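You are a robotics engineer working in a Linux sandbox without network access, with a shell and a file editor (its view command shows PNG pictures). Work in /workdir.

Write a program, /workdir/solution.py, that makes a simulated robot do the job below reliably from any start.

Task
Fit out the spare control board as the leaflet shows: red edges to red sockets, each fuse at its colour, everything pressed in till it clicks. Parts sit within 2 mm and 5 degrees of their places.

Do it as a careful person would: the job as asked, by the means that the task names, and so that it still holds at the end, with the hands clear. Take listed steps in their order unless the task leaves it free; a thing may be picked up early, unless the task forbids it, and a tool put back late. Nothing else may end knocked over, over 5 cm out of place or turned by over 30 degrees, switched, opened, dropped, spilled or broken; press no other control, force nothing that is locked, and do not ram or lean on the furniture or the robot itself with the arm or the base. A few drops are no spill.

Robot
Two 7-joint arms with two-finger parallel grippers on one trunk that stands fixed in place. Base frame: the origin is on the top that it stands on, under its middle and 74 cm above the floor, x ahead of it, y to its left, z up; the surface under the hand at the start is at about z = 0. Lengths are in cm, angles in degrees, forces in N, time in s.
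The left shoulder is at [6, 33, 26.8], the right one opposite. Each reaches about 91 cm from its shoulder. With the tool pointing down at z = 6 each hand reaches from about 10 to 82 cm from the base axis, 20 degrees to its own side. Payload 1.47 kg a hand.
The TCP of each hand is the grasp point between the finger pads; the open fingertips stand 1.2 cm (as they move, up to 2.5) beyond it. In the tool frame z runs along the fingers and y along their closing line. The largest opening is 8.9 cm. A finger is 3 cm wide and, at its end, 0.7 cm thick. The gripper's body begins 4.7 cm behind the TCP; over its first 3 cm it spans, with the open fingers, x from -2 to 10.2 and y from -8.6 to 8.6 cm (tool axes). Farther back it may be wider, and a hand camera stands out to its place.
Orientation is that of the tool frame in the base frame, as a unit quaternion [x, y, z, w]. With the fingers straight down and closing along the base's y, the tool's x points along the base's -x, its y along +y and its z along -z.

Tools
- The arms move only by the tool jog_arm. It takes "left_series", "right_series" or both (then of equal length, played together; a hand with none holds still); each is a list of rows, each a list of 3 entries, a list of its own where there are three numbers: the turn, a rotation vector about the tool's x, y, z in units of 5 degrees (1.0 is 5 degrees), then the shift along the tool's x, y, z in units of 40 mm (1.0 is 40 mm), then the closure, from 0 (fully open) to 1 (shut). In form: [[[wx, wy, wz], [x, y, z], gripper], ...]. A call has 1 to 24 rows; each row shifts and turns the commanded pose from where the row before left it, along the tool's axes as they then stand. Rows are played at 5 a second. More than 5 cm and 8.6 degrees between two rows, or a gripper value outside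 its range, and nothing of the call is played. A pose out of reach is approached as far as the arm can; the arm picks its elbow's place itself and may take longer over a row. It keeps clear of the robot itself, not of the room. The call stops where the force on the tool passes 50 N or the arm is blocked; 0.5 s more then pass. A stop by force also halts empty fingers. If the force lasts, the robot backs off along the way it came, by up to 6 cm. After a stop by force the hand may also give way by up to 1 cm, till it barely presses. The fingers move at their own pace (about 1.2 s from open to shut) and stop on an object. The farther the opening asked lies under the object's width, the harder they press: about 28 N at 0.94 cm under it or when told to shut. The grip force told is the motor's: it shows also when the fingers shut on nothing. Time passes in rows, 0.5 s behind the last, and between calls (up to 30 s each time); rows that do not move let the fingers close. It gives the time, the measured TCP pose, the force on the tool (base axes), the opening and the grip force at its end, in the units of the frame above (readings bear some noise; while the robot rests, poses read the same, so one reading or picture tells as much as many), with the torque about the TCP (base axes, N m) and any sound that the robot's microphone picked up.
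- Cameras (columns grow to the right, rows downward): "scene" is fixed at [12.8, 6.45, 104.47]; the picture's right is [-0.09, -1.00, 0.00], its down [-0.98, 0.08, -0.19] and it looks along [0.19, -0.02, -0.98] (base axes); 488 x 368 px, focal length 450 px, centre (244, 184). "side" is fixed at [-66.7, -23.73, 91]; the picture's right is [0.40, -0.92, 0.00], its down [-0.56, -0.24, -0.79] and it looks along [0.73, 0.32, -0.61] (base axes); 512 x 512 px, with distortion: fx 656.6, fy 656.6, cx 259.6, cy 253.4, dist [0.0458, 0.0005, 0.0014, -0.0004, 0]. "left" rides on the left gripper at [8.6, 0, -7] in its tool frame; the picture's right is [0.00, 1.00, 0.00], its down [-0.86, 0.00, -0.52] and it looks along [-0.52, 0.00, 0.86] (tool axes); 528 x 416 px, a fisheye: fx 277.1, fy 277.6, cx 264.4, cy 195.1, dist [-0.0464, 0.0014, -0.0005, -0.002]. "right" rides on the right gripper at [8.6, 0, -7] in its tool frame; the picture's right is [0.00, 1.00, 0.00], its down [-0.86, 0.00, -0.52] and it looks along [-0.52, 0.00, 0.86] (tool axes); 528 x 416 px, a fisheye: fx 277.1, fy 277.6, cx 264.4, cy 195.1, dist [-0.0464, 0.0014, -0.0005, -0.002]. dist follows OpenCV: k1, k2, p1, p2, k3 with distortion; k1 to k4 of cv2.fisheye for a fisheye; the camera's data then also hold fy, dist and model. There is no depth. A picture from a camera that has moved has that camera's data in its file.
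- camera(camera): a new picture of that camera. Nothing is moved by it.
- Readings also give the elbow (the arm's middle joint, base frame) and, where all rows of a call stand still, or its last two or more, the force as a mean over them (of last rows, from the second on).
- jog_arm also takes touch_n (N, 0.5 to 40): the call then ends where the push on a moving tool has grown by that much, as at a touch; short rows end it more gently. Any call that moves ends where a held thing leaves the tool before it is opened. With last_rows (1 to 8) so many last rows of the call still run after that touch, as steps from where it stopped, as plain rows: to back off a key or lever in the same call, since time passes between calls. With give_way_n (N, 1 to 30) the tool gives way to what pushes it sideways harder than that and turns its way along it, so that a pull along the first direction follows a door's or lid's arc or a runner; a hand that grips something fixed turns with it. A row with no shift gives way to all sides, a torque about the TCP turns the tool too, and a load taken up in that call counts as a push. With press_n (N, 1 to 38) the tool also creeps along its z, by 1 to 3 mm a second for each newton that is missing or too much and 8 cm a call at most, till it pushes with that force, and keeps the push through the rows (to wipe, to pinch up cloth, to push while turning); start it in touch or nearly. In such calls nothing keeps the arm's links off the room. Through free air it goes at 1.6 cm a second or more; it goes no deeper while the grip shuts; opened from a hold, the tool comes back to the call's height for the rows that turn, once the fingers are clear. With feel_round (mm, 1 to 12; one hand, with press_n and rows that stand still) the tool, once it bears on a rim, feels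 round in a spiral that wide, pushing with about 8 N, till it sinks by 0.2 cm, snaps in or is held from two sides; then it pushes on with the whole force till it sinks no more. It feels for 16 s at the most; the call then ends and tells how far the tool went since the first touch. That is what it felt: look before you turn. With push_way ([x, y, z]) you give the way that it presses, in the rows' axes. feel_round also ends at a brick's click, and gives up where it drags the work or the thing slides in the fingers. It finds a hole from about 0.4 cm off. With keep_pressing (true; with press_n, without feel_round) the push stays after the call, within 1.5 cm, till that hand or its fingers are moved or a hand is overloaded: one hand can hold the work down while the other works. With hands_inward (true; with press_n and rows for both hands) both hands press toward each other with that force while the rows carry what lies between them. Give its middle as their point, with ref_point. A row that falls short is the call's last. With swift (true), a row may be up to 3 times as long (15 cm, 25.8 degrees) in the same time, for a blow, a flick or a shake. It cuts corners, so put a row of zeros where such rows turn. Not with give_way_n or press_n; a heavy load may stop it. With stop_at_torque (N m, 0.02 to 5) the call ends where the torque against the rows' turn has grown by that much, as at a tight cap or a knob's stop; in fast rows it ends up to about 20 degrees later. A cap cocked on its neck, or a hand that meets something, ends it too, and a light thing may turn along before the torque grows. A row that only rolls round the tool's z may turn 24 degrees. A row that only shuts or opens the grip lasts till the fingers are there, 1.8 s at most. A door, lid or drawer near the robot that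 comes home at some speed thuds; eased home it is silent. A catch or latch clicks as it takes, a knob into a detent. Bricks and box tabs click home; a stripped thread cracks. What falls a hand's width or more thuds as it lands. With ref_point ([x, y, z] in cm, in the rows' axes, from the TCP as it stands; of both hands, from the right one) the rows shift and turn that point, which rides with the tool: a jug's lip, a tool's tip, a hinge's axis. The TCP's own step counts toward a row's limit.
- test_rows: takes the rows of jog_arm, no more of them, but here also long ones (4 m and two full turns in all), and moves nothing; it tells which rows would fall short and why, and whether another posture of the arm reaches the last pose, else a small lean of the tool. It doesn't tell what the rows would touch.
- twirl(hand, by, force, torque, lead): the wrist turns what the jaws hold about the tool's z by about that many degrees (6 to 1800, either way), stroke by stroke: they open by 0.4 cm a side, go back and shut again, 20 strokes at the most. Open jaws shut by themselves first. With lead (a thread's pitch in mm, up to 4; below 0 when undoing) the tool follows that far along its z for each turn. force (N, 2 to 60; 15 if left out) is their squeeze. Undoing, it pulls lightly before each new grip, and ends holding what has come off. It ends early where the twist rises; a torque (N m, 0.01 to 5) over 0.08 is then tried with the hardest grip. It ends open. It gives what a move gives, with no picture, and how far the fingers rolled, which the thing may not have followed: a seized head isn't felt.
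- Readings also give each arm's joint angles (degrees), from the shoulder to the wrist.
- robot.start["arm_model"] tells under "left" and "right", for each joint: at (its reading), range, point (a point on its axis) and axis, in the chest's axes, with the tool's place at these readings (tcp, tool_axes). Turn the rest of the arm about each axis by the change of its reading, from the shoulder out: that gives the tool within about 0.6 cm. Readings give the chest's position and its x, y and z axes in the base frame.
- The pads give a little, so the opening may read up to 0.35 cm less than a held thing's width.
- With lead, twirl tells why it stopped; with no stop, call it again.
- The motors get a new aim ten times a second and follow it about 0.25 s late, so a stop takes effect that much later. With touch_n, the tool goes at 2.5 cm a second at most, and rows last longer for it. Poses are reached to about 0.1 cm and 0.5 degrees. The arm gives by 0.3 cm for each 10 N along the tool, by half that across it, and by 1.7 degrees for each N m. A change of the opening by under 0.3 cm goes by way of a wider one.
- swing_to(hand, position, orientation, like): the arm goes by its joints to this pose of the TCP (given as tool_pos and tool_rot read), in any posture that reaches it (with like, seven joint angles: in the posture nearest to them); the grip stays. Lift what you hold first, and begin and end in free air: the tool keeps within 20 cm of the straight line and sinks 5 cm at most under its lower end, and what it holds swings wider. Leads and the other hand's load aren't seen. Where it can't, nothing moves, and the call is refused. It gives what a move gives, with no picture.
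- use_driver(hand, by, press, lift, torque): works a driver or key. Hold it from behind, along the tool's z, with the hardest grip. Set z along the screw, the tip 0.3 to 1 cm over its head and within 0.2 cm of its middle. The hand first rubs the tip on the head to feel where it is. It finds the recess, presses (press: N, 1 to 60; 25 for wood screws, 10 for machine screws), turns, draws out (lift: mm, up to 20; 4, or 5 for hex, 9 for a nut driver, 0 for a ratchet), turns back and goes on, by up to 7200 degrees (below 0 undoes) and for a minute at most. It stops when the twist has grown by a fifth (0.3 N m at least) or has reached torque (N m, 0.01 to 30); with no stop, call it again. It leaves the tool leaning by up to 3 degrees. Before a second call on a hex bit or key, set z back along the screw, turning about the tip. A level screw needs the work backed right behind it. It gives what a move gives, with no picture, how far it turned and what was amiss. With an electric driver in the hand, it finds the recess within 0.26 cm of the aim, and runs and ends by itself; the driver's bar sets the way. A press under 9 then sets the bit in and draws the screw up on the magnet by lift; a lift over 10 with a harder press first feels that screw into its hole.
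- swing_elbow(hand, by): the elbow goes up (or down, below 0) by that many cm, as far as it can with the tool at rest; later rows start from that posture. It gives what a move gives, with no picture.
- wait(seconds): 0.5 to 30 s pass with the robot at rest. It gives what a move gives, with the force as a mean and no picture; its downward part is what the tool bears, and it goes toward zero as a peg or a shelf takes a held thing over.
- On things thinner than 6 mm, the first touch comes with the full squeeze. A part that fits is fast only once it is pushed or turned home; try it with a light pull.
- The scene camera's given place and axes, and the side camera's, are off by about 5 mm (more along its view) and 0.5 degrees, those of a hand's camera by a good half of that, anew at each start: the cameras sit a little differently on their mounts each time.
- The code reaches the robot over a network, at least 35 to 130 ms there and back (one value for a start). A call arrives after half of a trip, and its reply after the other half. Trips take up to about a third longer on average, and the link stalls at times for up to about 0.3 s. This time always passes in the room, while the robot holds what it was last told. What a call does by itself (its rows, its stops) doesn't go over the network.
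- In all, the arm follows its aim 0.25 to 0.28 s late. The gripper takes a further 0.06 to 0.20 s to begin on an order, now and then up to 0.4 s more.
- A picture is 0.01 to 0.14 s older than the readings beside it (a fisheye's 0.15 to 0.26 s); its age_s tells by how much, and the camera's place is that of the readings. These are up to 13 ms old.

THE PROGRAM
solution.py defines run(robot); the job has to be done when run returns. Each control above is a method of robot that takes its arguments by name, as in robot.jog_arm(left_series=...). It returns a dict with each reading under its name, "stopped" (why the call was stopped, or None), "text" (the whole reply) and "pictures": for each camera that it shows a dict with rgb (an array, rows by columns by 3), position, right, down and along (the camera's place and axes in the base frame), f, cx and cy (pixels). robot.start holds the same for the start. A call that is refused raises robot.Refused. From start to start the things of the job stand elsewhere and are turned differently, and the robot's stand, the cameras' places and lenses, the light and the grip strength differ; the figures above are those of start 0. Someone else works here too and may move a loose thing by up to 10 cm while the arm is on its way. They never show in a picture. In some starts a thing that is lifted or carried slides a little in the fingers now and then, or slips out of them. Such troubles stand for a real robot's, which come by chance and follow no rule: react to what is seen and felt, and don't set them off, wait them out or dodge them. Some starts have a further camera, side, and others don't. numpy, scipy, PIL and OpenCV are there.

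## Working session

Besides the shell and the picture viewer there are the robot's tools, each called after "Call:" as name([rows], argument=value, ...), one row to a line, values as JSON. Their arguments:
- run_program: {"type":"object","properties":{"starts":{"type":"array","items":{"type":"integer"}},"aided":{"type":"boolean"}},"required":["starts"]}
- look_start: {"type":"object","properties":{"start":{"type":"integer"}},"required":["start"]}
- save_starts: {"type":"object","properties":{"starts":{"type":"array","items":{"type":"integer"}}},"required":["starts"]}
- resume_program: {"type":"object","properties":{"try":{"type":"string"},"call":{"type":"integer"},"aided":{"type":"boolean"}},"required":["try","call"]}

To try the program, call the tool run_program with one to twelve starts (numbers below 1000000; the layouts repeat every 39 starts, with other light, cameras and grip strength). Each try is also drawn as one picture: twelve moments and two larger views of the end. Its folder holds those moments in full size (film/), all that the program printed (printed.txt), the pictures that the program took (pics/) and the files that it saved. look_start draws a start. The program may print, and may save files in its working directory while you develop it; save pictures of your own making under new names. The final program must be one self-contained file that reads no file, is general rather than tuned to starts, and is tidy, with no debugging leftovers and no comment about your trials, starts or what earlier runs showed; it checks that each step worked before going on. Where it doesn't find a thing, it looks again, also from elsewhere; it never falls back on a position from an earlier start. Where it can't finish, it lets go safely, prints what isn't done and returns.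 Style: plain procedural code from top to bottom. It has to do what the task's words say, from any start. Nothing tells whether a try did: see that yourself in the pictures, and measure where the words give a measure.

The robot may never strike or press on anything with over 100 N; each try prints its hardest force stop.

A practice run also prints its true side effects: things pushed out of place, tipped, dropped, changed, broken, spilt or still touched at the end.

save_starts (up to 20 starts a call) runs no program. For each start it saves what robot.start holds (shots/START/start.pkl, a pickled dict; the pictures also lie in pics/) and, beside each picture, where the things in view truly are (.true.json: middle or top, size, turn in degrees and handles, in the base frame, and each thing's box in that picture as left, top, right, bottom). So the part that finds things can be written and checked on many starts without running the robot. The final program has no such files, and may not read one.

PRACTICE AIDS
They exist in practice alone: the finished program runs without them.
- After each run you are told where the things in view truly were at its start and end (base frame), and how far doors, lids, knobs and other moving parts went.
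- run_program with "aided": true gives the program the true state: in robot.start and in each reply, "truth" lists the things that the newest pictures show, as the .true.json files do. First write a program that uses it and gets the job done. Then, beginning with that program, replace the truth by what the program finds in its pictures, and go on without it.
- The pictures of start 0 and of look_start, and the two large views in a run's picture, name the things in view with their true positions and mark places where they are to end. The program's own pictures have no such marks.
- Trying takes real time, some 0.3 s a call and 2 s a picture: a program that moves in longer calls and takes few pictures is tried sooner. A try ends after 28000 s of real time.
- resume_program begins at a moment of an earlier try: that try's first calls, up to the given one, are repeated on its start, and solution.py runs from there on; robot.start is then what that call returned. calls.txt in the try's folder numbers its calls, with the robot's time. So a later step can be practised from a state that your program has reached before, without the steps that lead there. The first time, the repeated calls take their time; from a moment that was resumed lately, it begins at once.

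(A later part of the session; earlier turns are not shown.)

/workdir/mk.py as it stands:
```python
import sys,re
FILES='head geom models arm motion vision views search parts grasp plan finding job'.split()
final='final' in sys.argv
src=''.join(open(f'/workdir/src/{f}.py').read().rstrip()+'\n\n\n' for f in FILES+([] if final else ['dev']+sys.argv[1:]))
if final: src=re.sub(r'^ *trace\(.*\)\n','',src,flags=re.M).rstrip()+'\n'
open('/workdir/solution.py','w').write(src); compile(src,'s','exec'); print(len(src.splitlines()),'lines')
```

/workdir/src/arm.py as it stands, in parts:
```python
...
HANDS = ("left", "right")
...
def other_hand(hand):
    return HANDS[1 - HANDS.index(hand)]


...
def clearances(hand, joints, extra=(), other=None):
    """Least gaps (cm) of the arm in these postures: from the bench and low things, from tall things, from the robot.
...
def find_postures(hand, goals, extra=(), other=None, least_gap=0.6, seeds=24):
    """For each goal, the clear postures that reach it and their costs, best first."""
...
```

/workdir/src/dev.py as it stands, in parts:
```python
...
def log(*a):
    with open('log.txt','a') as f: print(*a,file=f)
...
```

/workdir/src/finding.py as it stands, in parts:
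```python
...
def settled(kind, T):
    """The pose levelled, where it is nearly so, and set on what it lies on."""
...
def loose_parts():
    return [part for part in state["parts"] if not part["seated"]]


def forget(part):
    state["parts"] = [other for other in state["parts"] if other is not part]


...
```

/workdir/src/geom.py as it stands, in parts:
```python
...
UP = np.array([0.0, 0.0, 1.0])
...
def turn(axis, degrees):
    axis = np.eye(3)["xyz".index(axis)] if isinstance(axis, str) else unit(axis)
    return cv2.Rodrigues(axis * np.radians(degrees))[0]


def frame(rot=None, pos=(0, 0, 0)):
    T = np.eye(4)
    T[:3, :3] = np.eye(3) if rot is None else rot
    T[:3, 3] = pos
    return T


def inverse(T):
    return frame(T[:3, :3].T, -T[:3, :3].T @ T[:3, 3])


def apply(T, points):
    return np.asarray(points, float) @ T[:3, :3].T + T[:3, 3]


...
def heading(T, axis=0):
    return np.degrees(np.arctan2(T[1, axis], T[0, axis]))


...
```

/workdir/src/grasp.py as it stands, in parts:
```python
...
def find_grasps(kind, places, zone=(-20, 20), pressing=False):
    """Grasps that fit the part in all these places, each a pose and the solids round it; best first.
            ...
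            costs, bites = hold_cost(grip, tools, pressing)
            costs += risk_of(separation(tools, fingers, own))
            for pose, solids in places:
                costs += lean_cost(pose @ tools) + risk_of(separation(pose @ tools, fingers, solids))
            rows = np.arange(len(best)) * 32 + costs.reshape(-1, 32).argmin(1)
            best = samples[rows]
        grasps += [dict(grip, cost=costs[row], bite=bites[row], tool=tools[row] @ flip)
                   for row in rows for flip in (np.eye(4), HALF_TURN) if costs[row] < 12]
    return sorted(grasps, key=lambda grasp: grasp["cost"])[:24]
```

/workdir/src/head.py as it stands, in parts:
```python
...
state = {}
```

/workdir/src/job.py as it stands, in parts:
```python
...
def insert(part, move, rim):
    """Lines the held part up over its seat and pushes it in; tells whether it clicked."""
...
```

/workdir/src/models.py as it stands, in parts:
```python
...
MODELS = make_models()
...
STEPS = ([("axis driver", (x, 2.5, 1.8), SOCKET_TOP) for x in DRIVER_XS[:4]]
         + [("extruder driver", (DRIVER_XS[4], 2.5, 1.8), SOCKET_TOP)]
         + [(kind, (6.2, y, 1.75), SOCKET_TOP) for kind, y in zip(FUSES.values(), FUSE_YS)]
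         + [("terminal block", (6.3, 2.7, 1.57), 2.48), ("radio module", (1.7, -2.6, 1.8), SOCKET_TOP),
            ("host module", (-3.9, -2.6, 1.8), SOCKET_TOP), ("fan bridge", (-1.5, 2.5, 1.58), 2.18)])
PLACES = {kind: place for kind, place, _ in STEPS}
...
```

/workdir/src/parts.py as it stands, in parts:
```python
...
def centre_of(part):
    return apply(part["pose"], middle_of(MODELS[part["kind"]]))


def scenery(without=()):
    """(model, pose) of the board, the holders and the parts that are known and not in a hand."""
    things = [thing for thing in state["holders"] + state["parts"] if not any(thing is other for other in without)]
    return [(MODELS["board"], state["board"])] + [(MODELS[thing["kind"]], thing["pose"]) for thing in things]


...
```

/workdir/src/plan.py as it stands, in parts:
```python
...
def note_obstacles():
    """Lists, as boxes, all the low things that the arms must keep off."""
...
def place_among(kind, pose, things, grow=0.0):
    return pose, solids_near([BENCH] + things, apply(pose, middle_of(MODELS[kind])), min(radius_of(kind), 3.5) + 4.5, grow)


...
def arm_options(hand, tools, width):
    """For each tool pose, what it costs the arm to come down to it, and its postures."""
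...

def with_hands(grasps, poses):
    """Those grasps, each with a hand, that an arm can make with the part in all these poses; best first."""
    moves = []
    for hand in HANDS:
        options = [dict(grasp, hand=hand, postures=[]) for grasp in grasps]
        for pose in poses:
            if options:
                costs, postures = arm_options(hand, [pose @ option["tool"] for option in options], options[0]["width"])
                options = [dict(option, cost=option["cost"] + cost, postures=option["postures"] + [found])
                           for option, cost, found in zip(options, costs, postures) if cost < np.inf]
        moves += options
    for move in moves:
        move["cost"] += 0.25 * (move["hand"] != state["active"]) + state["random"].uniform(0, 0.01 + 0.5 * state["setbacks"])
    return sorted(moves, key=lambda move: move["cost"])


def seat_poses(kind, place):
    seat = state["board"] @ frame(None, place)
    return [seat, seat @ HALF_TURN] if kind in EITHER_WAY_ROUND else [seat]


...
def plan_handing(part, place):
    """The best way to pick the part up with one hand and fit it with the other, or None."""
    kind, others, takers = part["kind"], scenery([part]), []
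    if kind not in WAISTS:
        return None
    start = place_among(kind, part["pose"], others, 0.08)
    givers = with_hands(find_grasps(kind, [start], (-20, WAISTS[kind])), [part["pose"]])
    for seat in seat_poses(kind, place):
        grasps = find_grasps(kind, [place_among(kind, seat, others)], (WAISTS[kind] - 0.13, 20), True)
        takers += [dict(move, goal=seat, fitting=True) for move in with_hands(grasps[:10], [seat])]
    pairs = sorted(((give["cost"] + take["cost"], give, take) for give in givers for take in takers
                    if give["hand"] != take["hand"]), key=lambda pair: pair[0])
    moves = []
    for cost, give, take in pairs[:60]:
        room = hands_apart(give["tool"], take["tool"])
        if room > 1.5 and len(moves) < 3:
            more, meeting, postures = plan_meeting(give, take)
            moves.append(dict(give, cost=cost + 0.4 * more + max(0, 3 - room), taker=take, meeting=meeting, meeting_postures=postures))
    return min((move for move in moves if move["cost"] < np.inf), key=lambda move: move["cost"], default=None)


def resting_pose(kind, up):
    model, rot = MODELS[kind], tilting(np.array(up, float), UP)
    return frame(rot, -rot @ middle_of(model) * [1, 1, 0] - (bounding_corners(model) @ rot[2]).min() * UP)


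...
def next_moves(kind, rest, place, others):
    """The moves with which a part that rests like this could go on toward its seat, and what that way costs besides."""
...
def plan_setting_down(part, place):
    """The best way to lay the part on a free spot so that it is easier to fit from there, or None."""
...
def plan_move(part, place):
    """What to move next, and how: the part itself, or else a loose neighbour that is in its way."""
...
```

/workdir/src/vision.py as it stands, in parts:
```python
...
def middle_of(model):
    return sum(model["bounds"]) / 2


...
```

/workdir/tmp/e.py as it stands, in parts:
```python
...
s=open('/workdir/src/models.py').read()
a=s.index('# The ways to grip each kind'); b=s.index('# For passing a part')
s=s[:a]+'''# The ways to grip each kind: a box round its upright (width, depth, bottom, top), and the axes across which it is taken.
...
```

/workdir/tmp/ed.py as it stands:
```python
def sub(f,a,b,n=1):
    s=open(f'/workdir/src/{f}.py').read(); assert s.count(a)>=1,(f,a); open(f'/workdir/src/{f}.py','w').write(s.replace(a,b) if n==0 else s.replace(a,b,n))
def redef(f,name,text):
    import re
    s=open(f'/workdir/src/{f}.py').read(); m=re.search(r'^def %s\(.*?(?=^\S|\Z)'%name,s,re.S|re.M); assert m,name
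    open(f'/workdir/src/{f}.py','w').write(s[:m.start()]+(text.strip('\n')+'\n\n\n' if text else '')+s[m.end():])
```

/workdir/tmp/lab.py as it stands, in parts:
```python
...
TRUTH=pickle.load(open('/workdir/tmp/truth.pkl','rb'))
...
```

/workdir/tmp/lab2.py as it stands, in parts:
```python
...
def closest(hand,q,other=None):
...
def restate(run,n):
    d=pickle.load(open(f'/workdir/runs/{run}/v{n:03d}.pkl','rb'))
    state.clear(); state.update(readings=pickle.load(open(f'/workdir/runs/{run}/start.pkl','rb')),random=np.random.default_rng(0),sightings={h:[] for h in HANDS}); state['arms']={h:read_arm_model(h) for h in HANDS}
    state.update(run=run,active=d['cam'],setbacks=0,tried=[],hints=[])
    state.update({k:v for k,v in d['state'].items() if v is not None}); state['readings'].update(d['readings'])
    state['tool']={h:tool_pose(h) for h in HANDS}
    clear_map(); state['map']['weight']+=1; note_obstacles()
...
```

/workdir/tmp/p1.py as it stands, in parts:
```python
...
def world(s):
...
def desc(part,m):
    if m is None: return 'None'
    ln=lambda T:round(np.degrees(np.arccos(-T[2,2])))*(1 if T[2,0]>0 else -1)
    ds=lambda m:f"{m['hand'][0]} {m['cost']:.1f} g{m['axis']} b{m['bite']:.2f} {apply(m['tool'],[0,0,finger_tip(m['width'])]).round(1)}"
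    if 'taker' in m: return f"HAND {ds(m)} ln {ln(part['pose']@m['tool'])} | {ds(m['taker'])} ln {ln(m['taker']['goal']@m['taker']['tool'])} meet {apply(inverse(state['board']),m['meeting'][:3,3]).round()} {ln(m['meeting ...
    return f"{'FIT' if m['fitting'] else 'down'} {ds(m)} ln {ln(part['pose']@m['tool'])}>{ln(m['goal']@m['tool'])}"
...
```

```bash
cd /workdir; cat > tmp/q1.py <<'EOF'
import sys
sys.argv=['x']
exec(open('/workdir/tmp/p1.py').read())
world(12)
for kind,place,rim in STEPS[:10]:
    p=[p for p in loose_parts() if p['kind']==kind][0]; p['pose']=state['board']@frame(None,place); p['seated']=True
note_obstacles()
for kind,place,rim in STEPS[10:11]:
    part=[p for p in loose_parts() if p['kind']==kind][0]
    m=plan_setting_down(part,place); print(desc(part,m))
    rest=place_among(kind,resting_pose(kind,UP),[])
    sec,extra=next_moves(kind,rest,place,scenery([part])); print(len(sec),extra,[(s['hand'],round(s['cost'],1)) for s in sec[:6]])
    part['pose']=m['goal']; print(apply(inverse(state['board']),centre_of(part)).round())
    seat=seat_poses(kind,place)[0]; others=scenery([part])
    gr=find_grasps(kind,[place_among(kind,part['pose'],others,0.08),place_among(kind,seat,others)],pressing=True)
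    print([(round(g['cost'],1),g['axis']) for g in gr])
    for h in HANDS:
        print(h,arm_options(h,[part['pose']@g['tool'] for g in gr],3)[0].round(1))
        print(h,arm_options(h,[seat@g['tool'] for g in gr],3)[0].round(1))
EOF
python tmp/q1.py | head -50
```

```text
down l 6.8 g1 b0.77 [-0.1  0.   1.3] ln 0>0
2 6 [('left', np.float64(0.3)), ('right', np.float64(0.6))]
[30. 17.  1.]
[(np.float64(0.3), 0), (np.float64(0.3), 0), (np.float64(0.3), 1), (np.float64(0.3), 1), (np.float64(0.4), 0), (np.float64(0.4), 0), (np.float64(0.4), 0), (np.float64(0.4), 0), (np.float64(0.4), 1), (np.float64(0.4), 1), (np.float64(0.4), 1), (np.float64(0.4), 1), (np.float64(0.4), 1), (np.float64(0.4), 1), (np.float64(0.4), 1), (np.float64(0.4), 1), (np.float64(0.4), 1), (np.float64(0.4), 1), (np.float64(0.5), 1), (np.float64(0.5), 1), (np.float64(0.5), 1), (np.float64(0.5), 1), (np.float64(0.5), 0), (np.float64(0.5), 0)]
left [0.2 0.2 0.1 0.2 0.1 0.1 0.3 0.2 0.1 0.4 0.1 0.1 0.1 0.4 0.1 0.7 0.1 0.2 0.1 1.1 0.2 0.1 0.1 0.1]
left [inf inf inf inf inf inf inf inf inf inf inf inf inf inf inf inf inf inf inf inf inf inf inf inf]
right [0.1 0.1 0.1 0.1 0.1 0.1 0.1 0.1 0.1 0.3 0.1 0.  0.1 0.3 0.1 0.6 0.1 0.1 0.2 1.1 0.3 0.2 0.  0. ]
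right [inf inf inf inf inf inf inf inf inf inf inf inf inf inf inf inf inf inf inf inf inf inf inf inf]
```

```bash
cd /workdir; cat > tmp/q1.py <<'EOF'
import sys
sys.argv=['x']
exec(open('/workdir/tmp/p1.py').read())
exec(open('/workdir/tmp/lab2.py').read().split('\n',1)[1])
world(12)
for kind,place,rim in STEPS[:10]:
    p=[p for p in loose_parts() if p['kind']==kind][0]; p['pose']=state['board']@frame(None,place); p['seated']=True
note_obstacles()
print(state['parking'])
for kind,place,rim in STEPS[10:11]:
    part=[p for p in loose_parts() if p['kind']==kind][0]
    seat=seat_poses(kind,place)[0]; others=scenery([part])
    gr=find_grasps(kind,[place_among(kind,seat,others)],pressing=True)
    kn=[[0, side * (3 / 2 + 1.5), -3.5, 2.0] for side in (-1, 1)]
    for h in HANDS:
        other=state['parking'][other_hand(h)]
        f=find_postures(h,[seat@g['tool'] for g in gr],kn,other,-9,24)
        for g,(q,c) in zip(gr,f):
            if len(q):
                cl=clearances(h,q,kn,other); i=cl.min(1).argmax()
                if cl[i].min()>-1: print(h,'%.1f'%g['cost'],g['axis'],(state['board'][:3,:3].T@seat[:3,:3]@g['tool'][:3,2]).round(2),q[i].round(),cl[i].round(1),clearances(h,q[i],kn).round(1),{k:float(v) for k,v in closest(h,q[i])[0].items() if k!='wall'})
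EOF
python tmp/q1.py | head -50
```

```text
{'left': array([  1.173, -15.   ,   0.   , 125.   ,   0.   ,  70.   , 160.   ]), 'right': array([  2.959, -15.   ,   0.   , 125.   ,   0.   ,  70.   , 160.   ])}
left 0.3 0 [ 0.  0. -1.] [  19.  -19.   17.  169. -169.  -30. -154.] [ 4.1 15.9 -0.7] [[ 4.1 15.9 -0.7]] {'trunk': 15.5, 'ocol': 39.5, 'col': 0.5, 'l1': 1.2, 'l2': 13.3, 'l34': 5.6}
left 0.4 0 [ 0.   -0.09 -1.  ] [  99.  -24.  -49.  167.  155.  -35. -105.] [ 4.2 14.8 -0.1] [[ 4.2 14.8 -0.1]] {'trunk': 15.5, 'ocol': 38.8, 'col': 1.1, 'l1': 6.4, 'l2': 13.5, 'l34': 5.6}
left 0.4 1 [-0.09  0.   -1.  ] [ 136.   63. -114.  175. -121.  -62. -127.] [ 3.3 16.1 -0.7] [[ 3.3 16.1 -0.7]] {'trunk': 4.6, 'ocol': 36.8, 'col': 0.5, 'l1': 5.7, 'l2': 12.1, 'l34': 5.5}
left 0.4 1 [-0.09  0.   -1.  ] [ 117.  -26.  -50.  169.  145.  -39. -169.] [ 3.3 16.1 -0.7] [[ 3.3 16.1 -0.7]] {'trunk': 12.5, 'ocol': 37.8, 'col': 0.5, 'l1': 5.5, 'l2': 13.2, 'l34': 5.6}
left 0.4 1 [-0.09  0.   -1.  ] [ 87. -12. -29. 167. 163. -30. 164.] [ 2.2 15.5 -0.4] [[ 2.2 15.5 -0.4]] {'trunk': 11.9, 'ocol': 36.2, 'col': 0.8, 'l1': 6.9, 'l2': 13.8, 'l34': 5.6}
left 0.5 1 [-0.27  0.   -0.96] [ 144.   30.  -97.  161. -150.  -39.  -73.] [ 2.2 15.5  0. ] [[ 2.2 15.5  0. ]] {'trunk': 12.9, 'ocol': 33.5, 'col': 1.2, 'l1': 8.9, 'l2': 14.5, 'l34': 5.6}
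left 0.5 1 [-0.27  0.   -0.96] [ 79.   1. -16. 159. 168. -34. 164.] [ 2.2 15.5  0.8] [[ 2.2 15.5  0.8]] {'trunk': 8.8, 'ocol': 31.7, 'col': 2.0, 'l1': 9.0, 'l2': 14.7, 'l34': 5.6}
left 0.5 1 [-0.26  0.   -0.97] [ 69.  -3.  -6. 160. 168. -37. 163.] [ 3.4 16.1  0.3] [[ 3.4 16.1  0.3]] {'trunk': 9.4, 'ocol': 32.1, 'col': 1.5, 'l1': 8.7, 'l2': 14.4, 'l34': 5.6}
```

```bash
cd /workdir; cat tmp/ed.py; python - <<'EOF'
import sys; sys.path.insert(0,'tmp')
from ed import *
redef('plan','with_hands','''def with_hands(grasps, poses):
    """The better of those grasps, each with a hand, that an arm can make with the part in all these poses; best first."""
    moves = []
    for first in range(0, len(grasps), 24):
        if any(move["cost"] < grasps[first]["cost"] + 1.5 * len(poses) for move in moves):
            break
        for hand in HANDS:
            options = [dict(grasp, hand=hand, postures=[]) for grasp in grasps[first:first + 24]]
            for pose in poses:
                if options:
                    costs, postures = arm_options(hand, [pose @ option["tool"] for option in options], options[0]["width"])
                    options = [dict(option, cost=option["cost"] + cost, postures=option["postures"] + [found])
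                               for option, cost, found in zip(options, costs, postures) if cost < np.inf]
            moves += options
    for move in moves:
        move["cost"] += 0.25 * (move["hand"] != state["active"]) + state["random"].uniform(0, 0.01 + 0.5 * state["setbacks"])
    return sorted(moves, key=lambda move: move["cost"])
''')
sub('grasp','''key=lambda grasp: grasp["cost"])[:24]''','''key=lambda grasp: grasp["cost"])[:72]''')
sub('plan','''with_hands(grasps[:10], [seat])]''','''with_hands(grasps[:10], [seat]) or with_hands(grasps, [seat])]''')
EOF
python mk.py; python tmp/p1.py 12 5 19
```

```text
def sub(f,a,b,n=1):
    s=open(f'/workdir/src/{f}.py').read(); assert s.count(a)>=1,(f,a); open(f'/workdir/src/{f}.py','w').write(s.replace(a,b) if n==0 else s.replace(a,b,n))
def redef(f,name,text):
    import re
    s=open(f'/workdir/src/{f}.py').read(); m=re.search(r'^def %s\(.*?(?=^\S|\Z)'%name,s,re.S|re.M); assert m,name
    open(f'/workdir/src/{f}.py','w').write(s[:m.start()]+(text.strip('\n')+'\n\n\n' if text else '')+s[m.end():])
2423 lines
start 12
12 axis driver 0 [-27. -13.] down l 5.6 g0 b0.68 [ 0. -0.5 1.6] ln -25>-25 3s
12 extruder driver 100 [-19. -6.] down l 10.9 g1 b0.57 [0.9 0. 1.3] ln 55>-25 2s
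12 extruder driver 100 [-42. -0.] down l 8.4 g1 b0.52 [0.8 0. 1.2] ln -29>61 4s
12 red fuse 62 [27. 7.] FIT r 3.3 g0 b0.57 [ 0. -1. 1.1] ln 49>-13 1s
12 blue fuse 90 [ 33. -10.] HAND r 9.6 g0 b0.29 [ 0. 0.1 -0.5] ln -1 | l 1.3 g1 b0.44 [-0.9 0. 1.7] ln -15 meet [12. 9. 11.] -41 -65 1s
12 yellow fuse 90 [16. -9.] down r 14.5 g0 b0.25 [ 0. -1. 2.1] ln 45>45 1s
12 yellow fuse 90 [30. 17.] HAND l 5.1 g0 b0.33 [ 0. 0.1 -0.5] ln 0 | r 1.2 g1 b0.45 [0.7 0. 1.7] ln -15 meet [17. 7. 7.] -35 56 1s
12 terminal block 0 [ 4. -18.] FIT l 3.7 g1 b0.80 [-0.5 0. 1.7] ln 15>15 0s
12 radio module 41 [2. 8.] FIT r 5.2 g1 b0.45 [0.2 0. 1.1] ln 0>41 1s
start 5
5 axis driver 180 [-10. 12.] HAND l 3.9 g0 b0.57 [0. 0.1 1.2] ln 0 | r 0.8 g1 b0.64 [0.7 0. 1.6] ln 0 meet [-14. -2. 13.] 101 -79 1s
5 red fuse 90 [19. 13.] HAND l 4.4 g0 b0.31 [ 0. -0.1 -0.5] ln 0 | r 0.9 g1 b0.51 [-0. 0. 1.3] ln 0 meet [-14. -8. 7.] -29 -61 1s
5 blue fuse 105 [21. -8.] None 1s
5 yellow fuse 90 [13. -3.] down l 14.0 g2 b0.15 [-1.1 0.6 0.9] ln 30>30 1s
5 yellow fuse 90 [ 9. 13.] HAND l 4.3 g0 b0.32 [ 0. -0.1 -0.5] ln 0 | r 0.9 g1 b0.50 [-0.2 0. 1.3] ln 0 meet [-12. -10. 10.] -57 37 1s
start 19
19 red fuse 90 [ 4. -5.] None 1s
19 blue fuse 90 [ 29. -11.] HAND l 4.3 g0 b0.28 [ 0. -0.1 -0.5] ln -2 | r 0.9 g1 b0.50 [0.4 0. 1.3] ln 1 meet [32. -7. 8.] -48 -60 1s
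19 yellow fuse 180 [16. -4.] HAND r 4.3 g1 b0.35 [-0.4 0. 1. ] ln 1 | l 0.7 g1 b0.47 [0.5 0. 1.4] ln 5 meet [16. 9. 17.] 94 -84 1s
```

```bash
cd /workdir; cat > tmp/q2.py <<'EOF'
import sys
sys.argv=['x']
exec(open('/workdir/tmp/p1.py').read())
exec(open('/workdir/tmp/lab2.py').read().split('\n',1)[1])
for run,n in (('020_start19',99),('020_start36',64),('020_start14',148),('020_start2',None)):
    if n is None: n=len(glob.glob(f'/workdir/runs/{run}/v*.pkl'))-3
    restate(run,n)
    for part in loose_parts():
        if 'fuse' in part['kind']:
            t=time.time(); p2,m=plan_move(part,PLACES[part['kind']])
            print(run,part['kind'],apply(inverse(state['board']),centre_of(part)).round(2),(inverse(state['board'])@part['pose'])[:3,:3].T.round(2).tolist(),p2['kind'],desc(p2,m),'%.0f'%(time.time()-t))
EOF
python tmp/q2.py | head -30; ls shots | head -50 | tr '\n' ' '; ls shots/19 shots/19/pics
```

```text
020_start36 yellow fuse [ 9.7  10.01  0.27] [[-0.96, 0.28, 0.01], [0.01, -0.0, 1.0], [0.28, 0.96, 0.0]] yellow fuse HAND l 5.5 g0 b0.34 [ 0.  -0.1 -0.5] ln -1 | r 0.9 g1 b0.50 [-0.4  0.   1.3] ln 0 meet [25. 10.  8.] -33 -68 1
020_start14 blue fuse [22.34  0.3   0.7 ] [[-0.86, 0.51, 0.0], [-0.0, -0.0, -1.0], [-0.51, -0.86, 0.0]] blue fuse down l 12.0 g2 b0.16 [-0.3  0.1  0.9] ln 0>0 1
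0 1 10 11 12 13 14 15 16 17 18 19 2 20 21 22 23 24 25 26 27 28 29 3 30 31 32 33 34 35 36 37 38 39 4 5 6 7 8 9 shots/19:
pics
start.pkl

shots/19/pics:
000_left.json
000_left.png
000_left.true.json
000_right.json
000_right.png
000_right.true.json
000_scene.json
000_scene.png
000_scene.true.json
000_side.json
000_side.png
000_side.true.json
```

```bash
cd /workdir; grep -h "^PLAN" runs/020_start19/log.txt | grep fuse | cut -c1-200 | head -5; grep -h "^PLAN" runs/020_start2/log.txt | grep fuse | cut -c1-200 | head -5;  grep -n "^PLAN.*fuse" runs/020_start19/log.txt | head -1 | cut -d: -f1; python - <<'EOF'
import re
for r in ('020_start19','020_start2','020_start36'):
    n=0
    for l in open(f'/workdir/runs/{r}/log.txt'):
        m=re.match(r' +pic (\d+)',l)
        if m: n=int(m[1])
        if l.startswith('PLAN') and 'fuse' in l: print(r,n,l[:140].strip())
EOF
```

```text
PLAN red fuse [15.3  -5.25  0.89] up [-0.   -0.01 -1.  ] [err [-0.11 -0.06  0.03] tilt 180] HAND right cost 4.21 grip 0,1 tip [0.1  0.   1.01] lean 0 | left cost 0.71 grip 0,1 tip [0.28 0.   1.41] lea
PLAN blue fuse [ 28.   -12.23   0.24] up [ 0.   -1.    0.02] [err [-0.05 -0.09  0.01] tilt 90] HAND left cost 4.46 grip 0,0 tip [ 0.    0.01 -0.6 ] lean 0 | right cost 1.13 grip 0,1 tip [-0.12  0.    
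PLAN blue fuse [ 13.61 -12.16   0.19] up [ 0.01 -1.   -0.01] [err [-0.04 -0.2  -1.47] tilt 93] HAND right cost 4.29 grip 0,0 tip [ 0.    0.03 -0.5 ] lean -1 | left cost 0.79 grip 0,1 tip [-0.1  0.   1
PLAN yellow fuse [ 3.07 -6.53  0.9 ] up [0.01 1.   0.  ] [err [-0.05 -0.03  0.02] tilt 90] None
PLAN yellow fuse [ 3.05 -6.51  0.95] up [0.01 1.   0.02] [err [-0.03 -0.01  0.07] tilt 90] None
PLAN red fuse [19.54  9.84  0.25] up [-0.01  1.    0.01] [err [ 0.1   0.01 -0.04] tilt 90] HAND right cost 4.80 grip 0,0 tip [ 0.   -0.07 -0.51] lean 0 | left cost 1.02 grip 0,1 tip [-0.02  0.    1.4 
PLAN red fuse [ 19.63 -23.06   0.29] up [-0.  1.  0.] [err [-0.06 -0.12 -1.66] tilt 85] HAND right cost 4.51 grip 0,0 tip [ 0.   -0.08 -0.52] lean 0 | left cost 1.01 grip 0,1 tip [0.12 0.   1.4 ] lean
PLAN blue fuse [28.76  9.62  0.17] up [-0.01 -1.   -0.03] [err [-0.1  -0.03 -0.12] tilt 90] HAND left cost 11.56 grip 0,0 tip [ 0.   -0.34 -0.93] lean 2 | right cost 1.12 grip 0,1 tip [-0.41  0.    1.
PLAN blue fuse [28.72  9.69  0.25] up [-0.  1.  0.] [err [-0.02 -0.05 -0.04] tilt 90] HAND left cost 9.94 grip 0,0 tip [ 0.    0.27 -0.81] lean 0 | right cost 0.88 grip 0,1 tip [0.42 0.   1.41] lean 0
PLAN blue fuse [28.63 10.27  0.13] up [ 0.   -1.   -0.04] [err [ 0.05 -0.   -0.16] tilt 90] HAND left cost 10.25 grip 0,0 tip [ 0.    0.06 -0.5 ] lean 0 | right cost 1.27 grip 0,1 tip [-0.57  0.    1.
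293
020_start19 58 PLAN red fuse [15.3  -5.25  0.89] up [-0.   -0.01 -1.  ] [err [-0.11 -0.06  0.03] tilt 180] HAND right cost 4.21 grip 0,1 tip [0.1  0.   1.0
020_start19 68 PLAN blue fuse [ 28.   -12.23   0.24] up [ 0.   -1.    0.02] [err [-0.05 -0.09  0.01] tilt 90] HAND left cost 4.46 grip 0,0 tip [ 0.    0.01
020_start19 74 PLAN blue fuse [ 13.61 -12.16   0.19] up [ 0.01 -1.   -0.01] [err [-0.04 -0.2  -1.47] tilt 93] HAND right cost 4.29 grip 0,0 tip [ 0.    0.0
020_start19 82 PLAN yellow fuse [ 3.07 -6.53  0.9 ] up [0.01 1.   0.  ] [err [-0.05 -0.03  0.02] tilt 90] None
020_start19 97 PLAN yellow fuse [ 3.05 -6.51  0.95] up [0.01 1.   0.02] [err [-0.03 -0.01  0.07] tilt 90] None
020_start19 100 PLAN yellow fuse [ 3.01 -6.52  0.92] up [0.01 1.   0.01] [err [-0.04  0.03  0.04] tilt 90] None
020_start19 103 PLAN yellow fuse [ 3.09 -6.51  0.95] up [0.01 1.   0.03] [err [-0.03 -0.05  0.07] tilt 90] None
020_start19 106 PLAN yellow fuse [ 3.06 -6.49  0.97] up [0.1  1.   0.01] [err [-0.01 -0.02  0.08] tilt 90] None
020_start19 109 PLAN yellow fuse [ 3.11 -6.51  0.95] up [0.01 1.   0.03] [err [-0.03 -0.07  0.07] tilt 90] None
020_start19 112 PLAN yellow fuse [ 2.99 -6.45  0.92] up [0.01 1.   0.01] [err [0.03 0.05 0.03] tilt 90] None
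020_start19 115 PLAN yellow fuse [ 3.05 -6.54  0.93] up [0.01 1.   0.01] [err [-0.07 -0.01  0.05] tilt 90] None
020_start19 118 PLAN yellow fuse [ 3.01 -6.47  0.92] up [0.01 1.   0.01] [err [0.   0.03 0.04] tilt 90] None
020_start19 121 PLAN yellow fuse [ 3.04 -6.5   0.95] up [0.01 1.   0.02] [err [-0.02 -0.    0.07] tilt 90] None
020_start19 124 PLAN yellow fuse [ 3.01 -6.48  0.93] up [0.01 1.   0.01] [err [-0.01  0.04  0.04] tilt 90] None
020_start19 127 PLAN yellow fuse [ 3.01 -6.5   0.94] up [0.01 1.   0.02] [err [-0.02  0.04  0.06] tilt 90] None
020_start2 64 PLAN red fuse [19.54  9.84  0.25] up [-0.01  1.    0.01] [err [ 0.1   0.01 -0.04] tilt 90] HAND right cost 4.80 grip 0,0 tip [ 0.   -0.07 -0
020_start2 68 PLAN red fuse [ 19.63 -23.06   0.29] up [-0.  1.  0.] [err [-0.06 -0.12 -1.66] tilt 85] HAND right cost 4.51 grip 0,0 tip [ 0.   -0.08 -0.52
020_start2 79 PLAN blue fuse [28.76  9.62  0.17] up [-0.01 -1.   -0.03] [err [-0.1  -0.03 -0.12] tilt 90] HAND left cost 11.56 grip 0,0 tip [ 0.   -0.34 -
020_start2 86 PLAN blue fuse [28.72  9.69  0.25] up [-0.  1.  0.] [err [-0.02 -0.05 -0.04] tilt 90] HAND left cost 9.94 grip 0,0 tip [ 0.    0.27 -0.81] l
020_start2 91 PLAN blue fuse [28.63 10.27  0.13] up [ 0.   -1.   -0.04] [err [ 0.05 -0.   -0.16] tilt 90] HAND left cost 10.25 grip 0,0 tip [ 0.    0.06 -
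020_start2 96 PLAN blue fuse [28.65 10.33  0.14] up [ 0.    1.   -0.04] [err [ 0.09 -0.06 -0.15] tilt 90] HAND left cost 10.92 grip 0,0 tip [ 0.   -0.08 -
020_start2 104 PLAN blue fuse [28.58 10.25  0.13] up [-0.    1.   -0.04] [err [ 0.08  0.05 -0.15] tilt 90] HAND left cost 12.09 grip 0,0 tip [ 0.   -0.08 -
020_start2 109 PLAN blue fuse [28.61 10.27  0.13] up [-0.   -1.   -0.04] [err [ 0.07  0.02 -0.15] tilt 90] HAND left cost 9.21 grip 0,0 tip [ 0.    0.06 -0
020_start2 114 PLAN blue fuse [28.61 10.25  0.14] up [-0.    1.   -0.04] [err [ 0.06  0.03 -0.15] tilt 90] HAND left cost 12.92 grip 0,0 tip [ 0.   -0.06 -
020_start2 119 PLAN blue fuse [28.6  10.29  0.12] up [-0.    1.   -0.04] [err [ 0.1   0.   -0.16] tilt 90] HAND left cost 12.27 grip 0,0 tip [ 0.    0.48 -
020_start2 124 PLAN blue fuse [28.6  10.32  0.12] up [ 0.    1.   -0.04] [err [ 0.11 -0.02 -0.16] tilt 90] HAND left cost 13.18 grip 0,0 tip [ 0.    0.24 -
020_start2 129 PLAN blue fuse [28.62 10.2   0.12] up [-0.    1.   -0.04] [err [ 0.02 -0.05 -0.16] tilt 90] HAND left cost 11.12 grip 0,0 tip [ 0.    0.32 -
020_start2 134 PLAN blue fuse [28.65 10.21  0.13] up [ 0.    1.   -0.04] [err [-0.   -0.07 -0.15] tilt 90] HAND right cost 12.27 grip 0,0 tip [ 0.    0.25
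020_start2 139 PLAN blue fuse [28.66 10.16  0.25] up [0.01 1.   0.  ] [err [-0.04 -0.04 -0.04] tilt 90] HAND left cost 9.91 grip 0,0 tip [ 0.    0.27 -0.68
020_start36 59 PLAN red fuse [20.8  -4.02  0.86] up [-0.01 -1.    0.03] [err [ 0.09  0.17 -0.08] tilt 90] None
020_start36 62 PLAN red fuse [20.87 -4.07  0.84] up [0.01 1.   0.02] [err [ 0.01  0.16 -0.1 ] tilt 90] None
020_start36 65 PLAN red fuse [21.51 -4.03  0.84] up [-0.    0.98  0.22] [err [-0.42 -0.32 -0.1 ] tilt 90] None
020_start36 68 PLAN red fuse [20.87 -4.1   0.82] up [0.01 1.   0.01] [err [-0.01  0.18 -0.12] tilt 90] None
020_start36 71 PLAN red fuse [20.8  -4.02  0.84] up [-0.01 -1.    0.03] [err [ 0.09  0.17 -0.1 ] tilt 90] None
020_start36 74 PLAN red fuse [20.94 -4.11  0.81] up [0.01 1.   0.01] [err [-0.07  0.14 -0.13] tilt 90] None
020_start36 77 PLAN red fuse [20.77 -3.98  0.83] up [-0.01 -1.    0.02] [err [ 0.14  0.16 -0.11] tilt 90] None
020_start36 80 PLAN red fuse [20.85 -4.04  0.85] up [0.01 1.   0.03] [err [ 0.04  0.15 -0.09] tilt 90] None
020_start36 83 PLAN red fuse [20.78 -4.    0.85] up [0.01 1.   0.02] [err [ 0.12  0.17 -0.09] tilt 90] None
020_start36 86 PLAN red fuse [20.82 -4.05  0.84] up [0.01 1.   0.03] [err [ 0.06  0.17 -0.1 ] tilt 90] None
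020_start36 89 PLAN red fuse [20.78 -4.02  0.9 ] up [-0.08 -1.    0.02] [err [ 0.11  0.18 -0.04] tilt 90] HAND left cost 14.95 grip 0,0 tip [ 0.   -0.55 -0
020_start36 94 PLAN red fuse [21.03 -3.79  1.03] up [ 0.01  1.   -0.  ] [err [0.09 0.24 0.09] tilt 90] HAND left cost 15.31 grip 0,0 tip [ 0.    0.55 -1.
```

```bash
cd /workdir; sed -i "s/for run,n in .*/for run,n in (('020_start19',97),('020_start36',59),('020_start2',139)):/" tmp/q2.py; cat >> tmp/q2.py <<'EOF'
    for h in state['holders']: print('  ',h['kind'],apply(inverse(state['board']),h['pose'][:3,3]).round(2),round(heading(inverse(state['board'])@h['pose'])))
EOF
python tmp/q2.py | head -30
```

```text
   module holder [22.89  1.56 -0.08] 2
   driver holder [-25.71  -2.89   0.04] -23
020_start36 yellow fuse [ 9.7  10.01  0.27] [[-0.96, 0.28, 0.01], [0.01, -0.0, 1.0], [0.28, 0.96, 0.0]] yellow fuse HAND l 5.5 g0 b0.34 [ 0.  -0.1 -0.5] ln -1 | r 0.9 g1 b0.50 [-0.4  0.   1.3] ln 0 meet [25. 10.  8.] -33 -68 1
   driver holder [-18.65 -10.96  -0.12] 22
   module holder [20.4   0.49  0.02] 1
   driver holder [-21.31   2.46  -0.01] 0
   module holder [21.54  2.82 -0.1 ] 1
```

```bash
cd /workdir; cat > tmp/q2.py <<'EOF'
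import sys
sys.argv=['x']
exec(open('/workdir/tmp/p1.py').read())
exec(open('/workdir/tmp/lab2.py').read().split('\n',1)[1])
for run,n,at in (('020_start19',97,(3.05,-6.5,.9)),('020_start36',59,(20.8,-4.02,.86)),('020_start2',139,(28.66,10.16,.25))):
    restate(run,n); s=int(run.split('start')[1])
    t=min([t for t in TRUTH[s] if 'fuse' in t['name']],key=lambda t:np.linalg.norm(t['centre']-apply(state['board'],at)))
    print(run,apply(inverse(state['board']),t['centre']).round(2),t['yaw']-heading(state['board']),t['tilt'],t.get('size'))
    k='red fuse'
    for sg in (1,-1):
        rot=turn('z',t['yaw'])@turn('x',t['tilt']*sg)
        T=frame(rot,np.array(t['centre'])-rot@middle_of(MODELS[k]))
        part=dict(kind=k,pose=settled(k,T),seated=False); state['parts'].append(part)
        t0=time.time(); p2,m=plan_move(part,PLACES[k]); print('  ',p2['kind'],desc(p2,m),'%.0f'%(time.time()-t0)); forget(part)
EOF
python tmp/q2.py | head -30; python - <<'EOF'
import cv2,json,numpy as np
ims=[]
for s,name in ((19,0),(5,0),(36,0),(2,0)):
    im=cv2.imread(f'/workdir/shots/{s}/pics/000_scene.png'); ims.append(cv2.resize(im,None,fx=1.6,fy=1.6))
cv2.imwrite('/workdir/tmp/a.png',np.vstack([np.hstack(ims[:2]),np.hstack(ims[2:])]))
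EOF
```

```text
020_start19 [ 3.04 -6.48  0.88] 112.74874741850482 90 [1.9, 0.5, 1.8]
   red fuse down l 11.6 g2 b0.17 [-1.4 -0.1  0.9] ln 0>0 2
   red fuse down l 11.7 g2 b0.17 [-1.3  0.1  0.9] ln 3>3 2
020_start36 [20.98 -3.96  0.94] 63.0360788063212 90 [1.9, 0.5, 1.8]
   red fuse down l 15.2 g2 b0.15 [-1.6 -0.   0.9] ln -5>-5 1
   red fuse down l 14.7 g2 b0.17 [-1.6  0.1  0.9] ln -1>-1 1
020_start2 [28.67  9.66  0.29] 92.1726784169353 90 [1.9, 0.5, 1.8]
   red fuse down l 12.4 g2 b0.15 [ 1.  -0.   0.9] ln -4>-4 2
   red fuse down l 12.8 g2 b0.17 [0.8 0.1 0.9] ln 0>0 2
```

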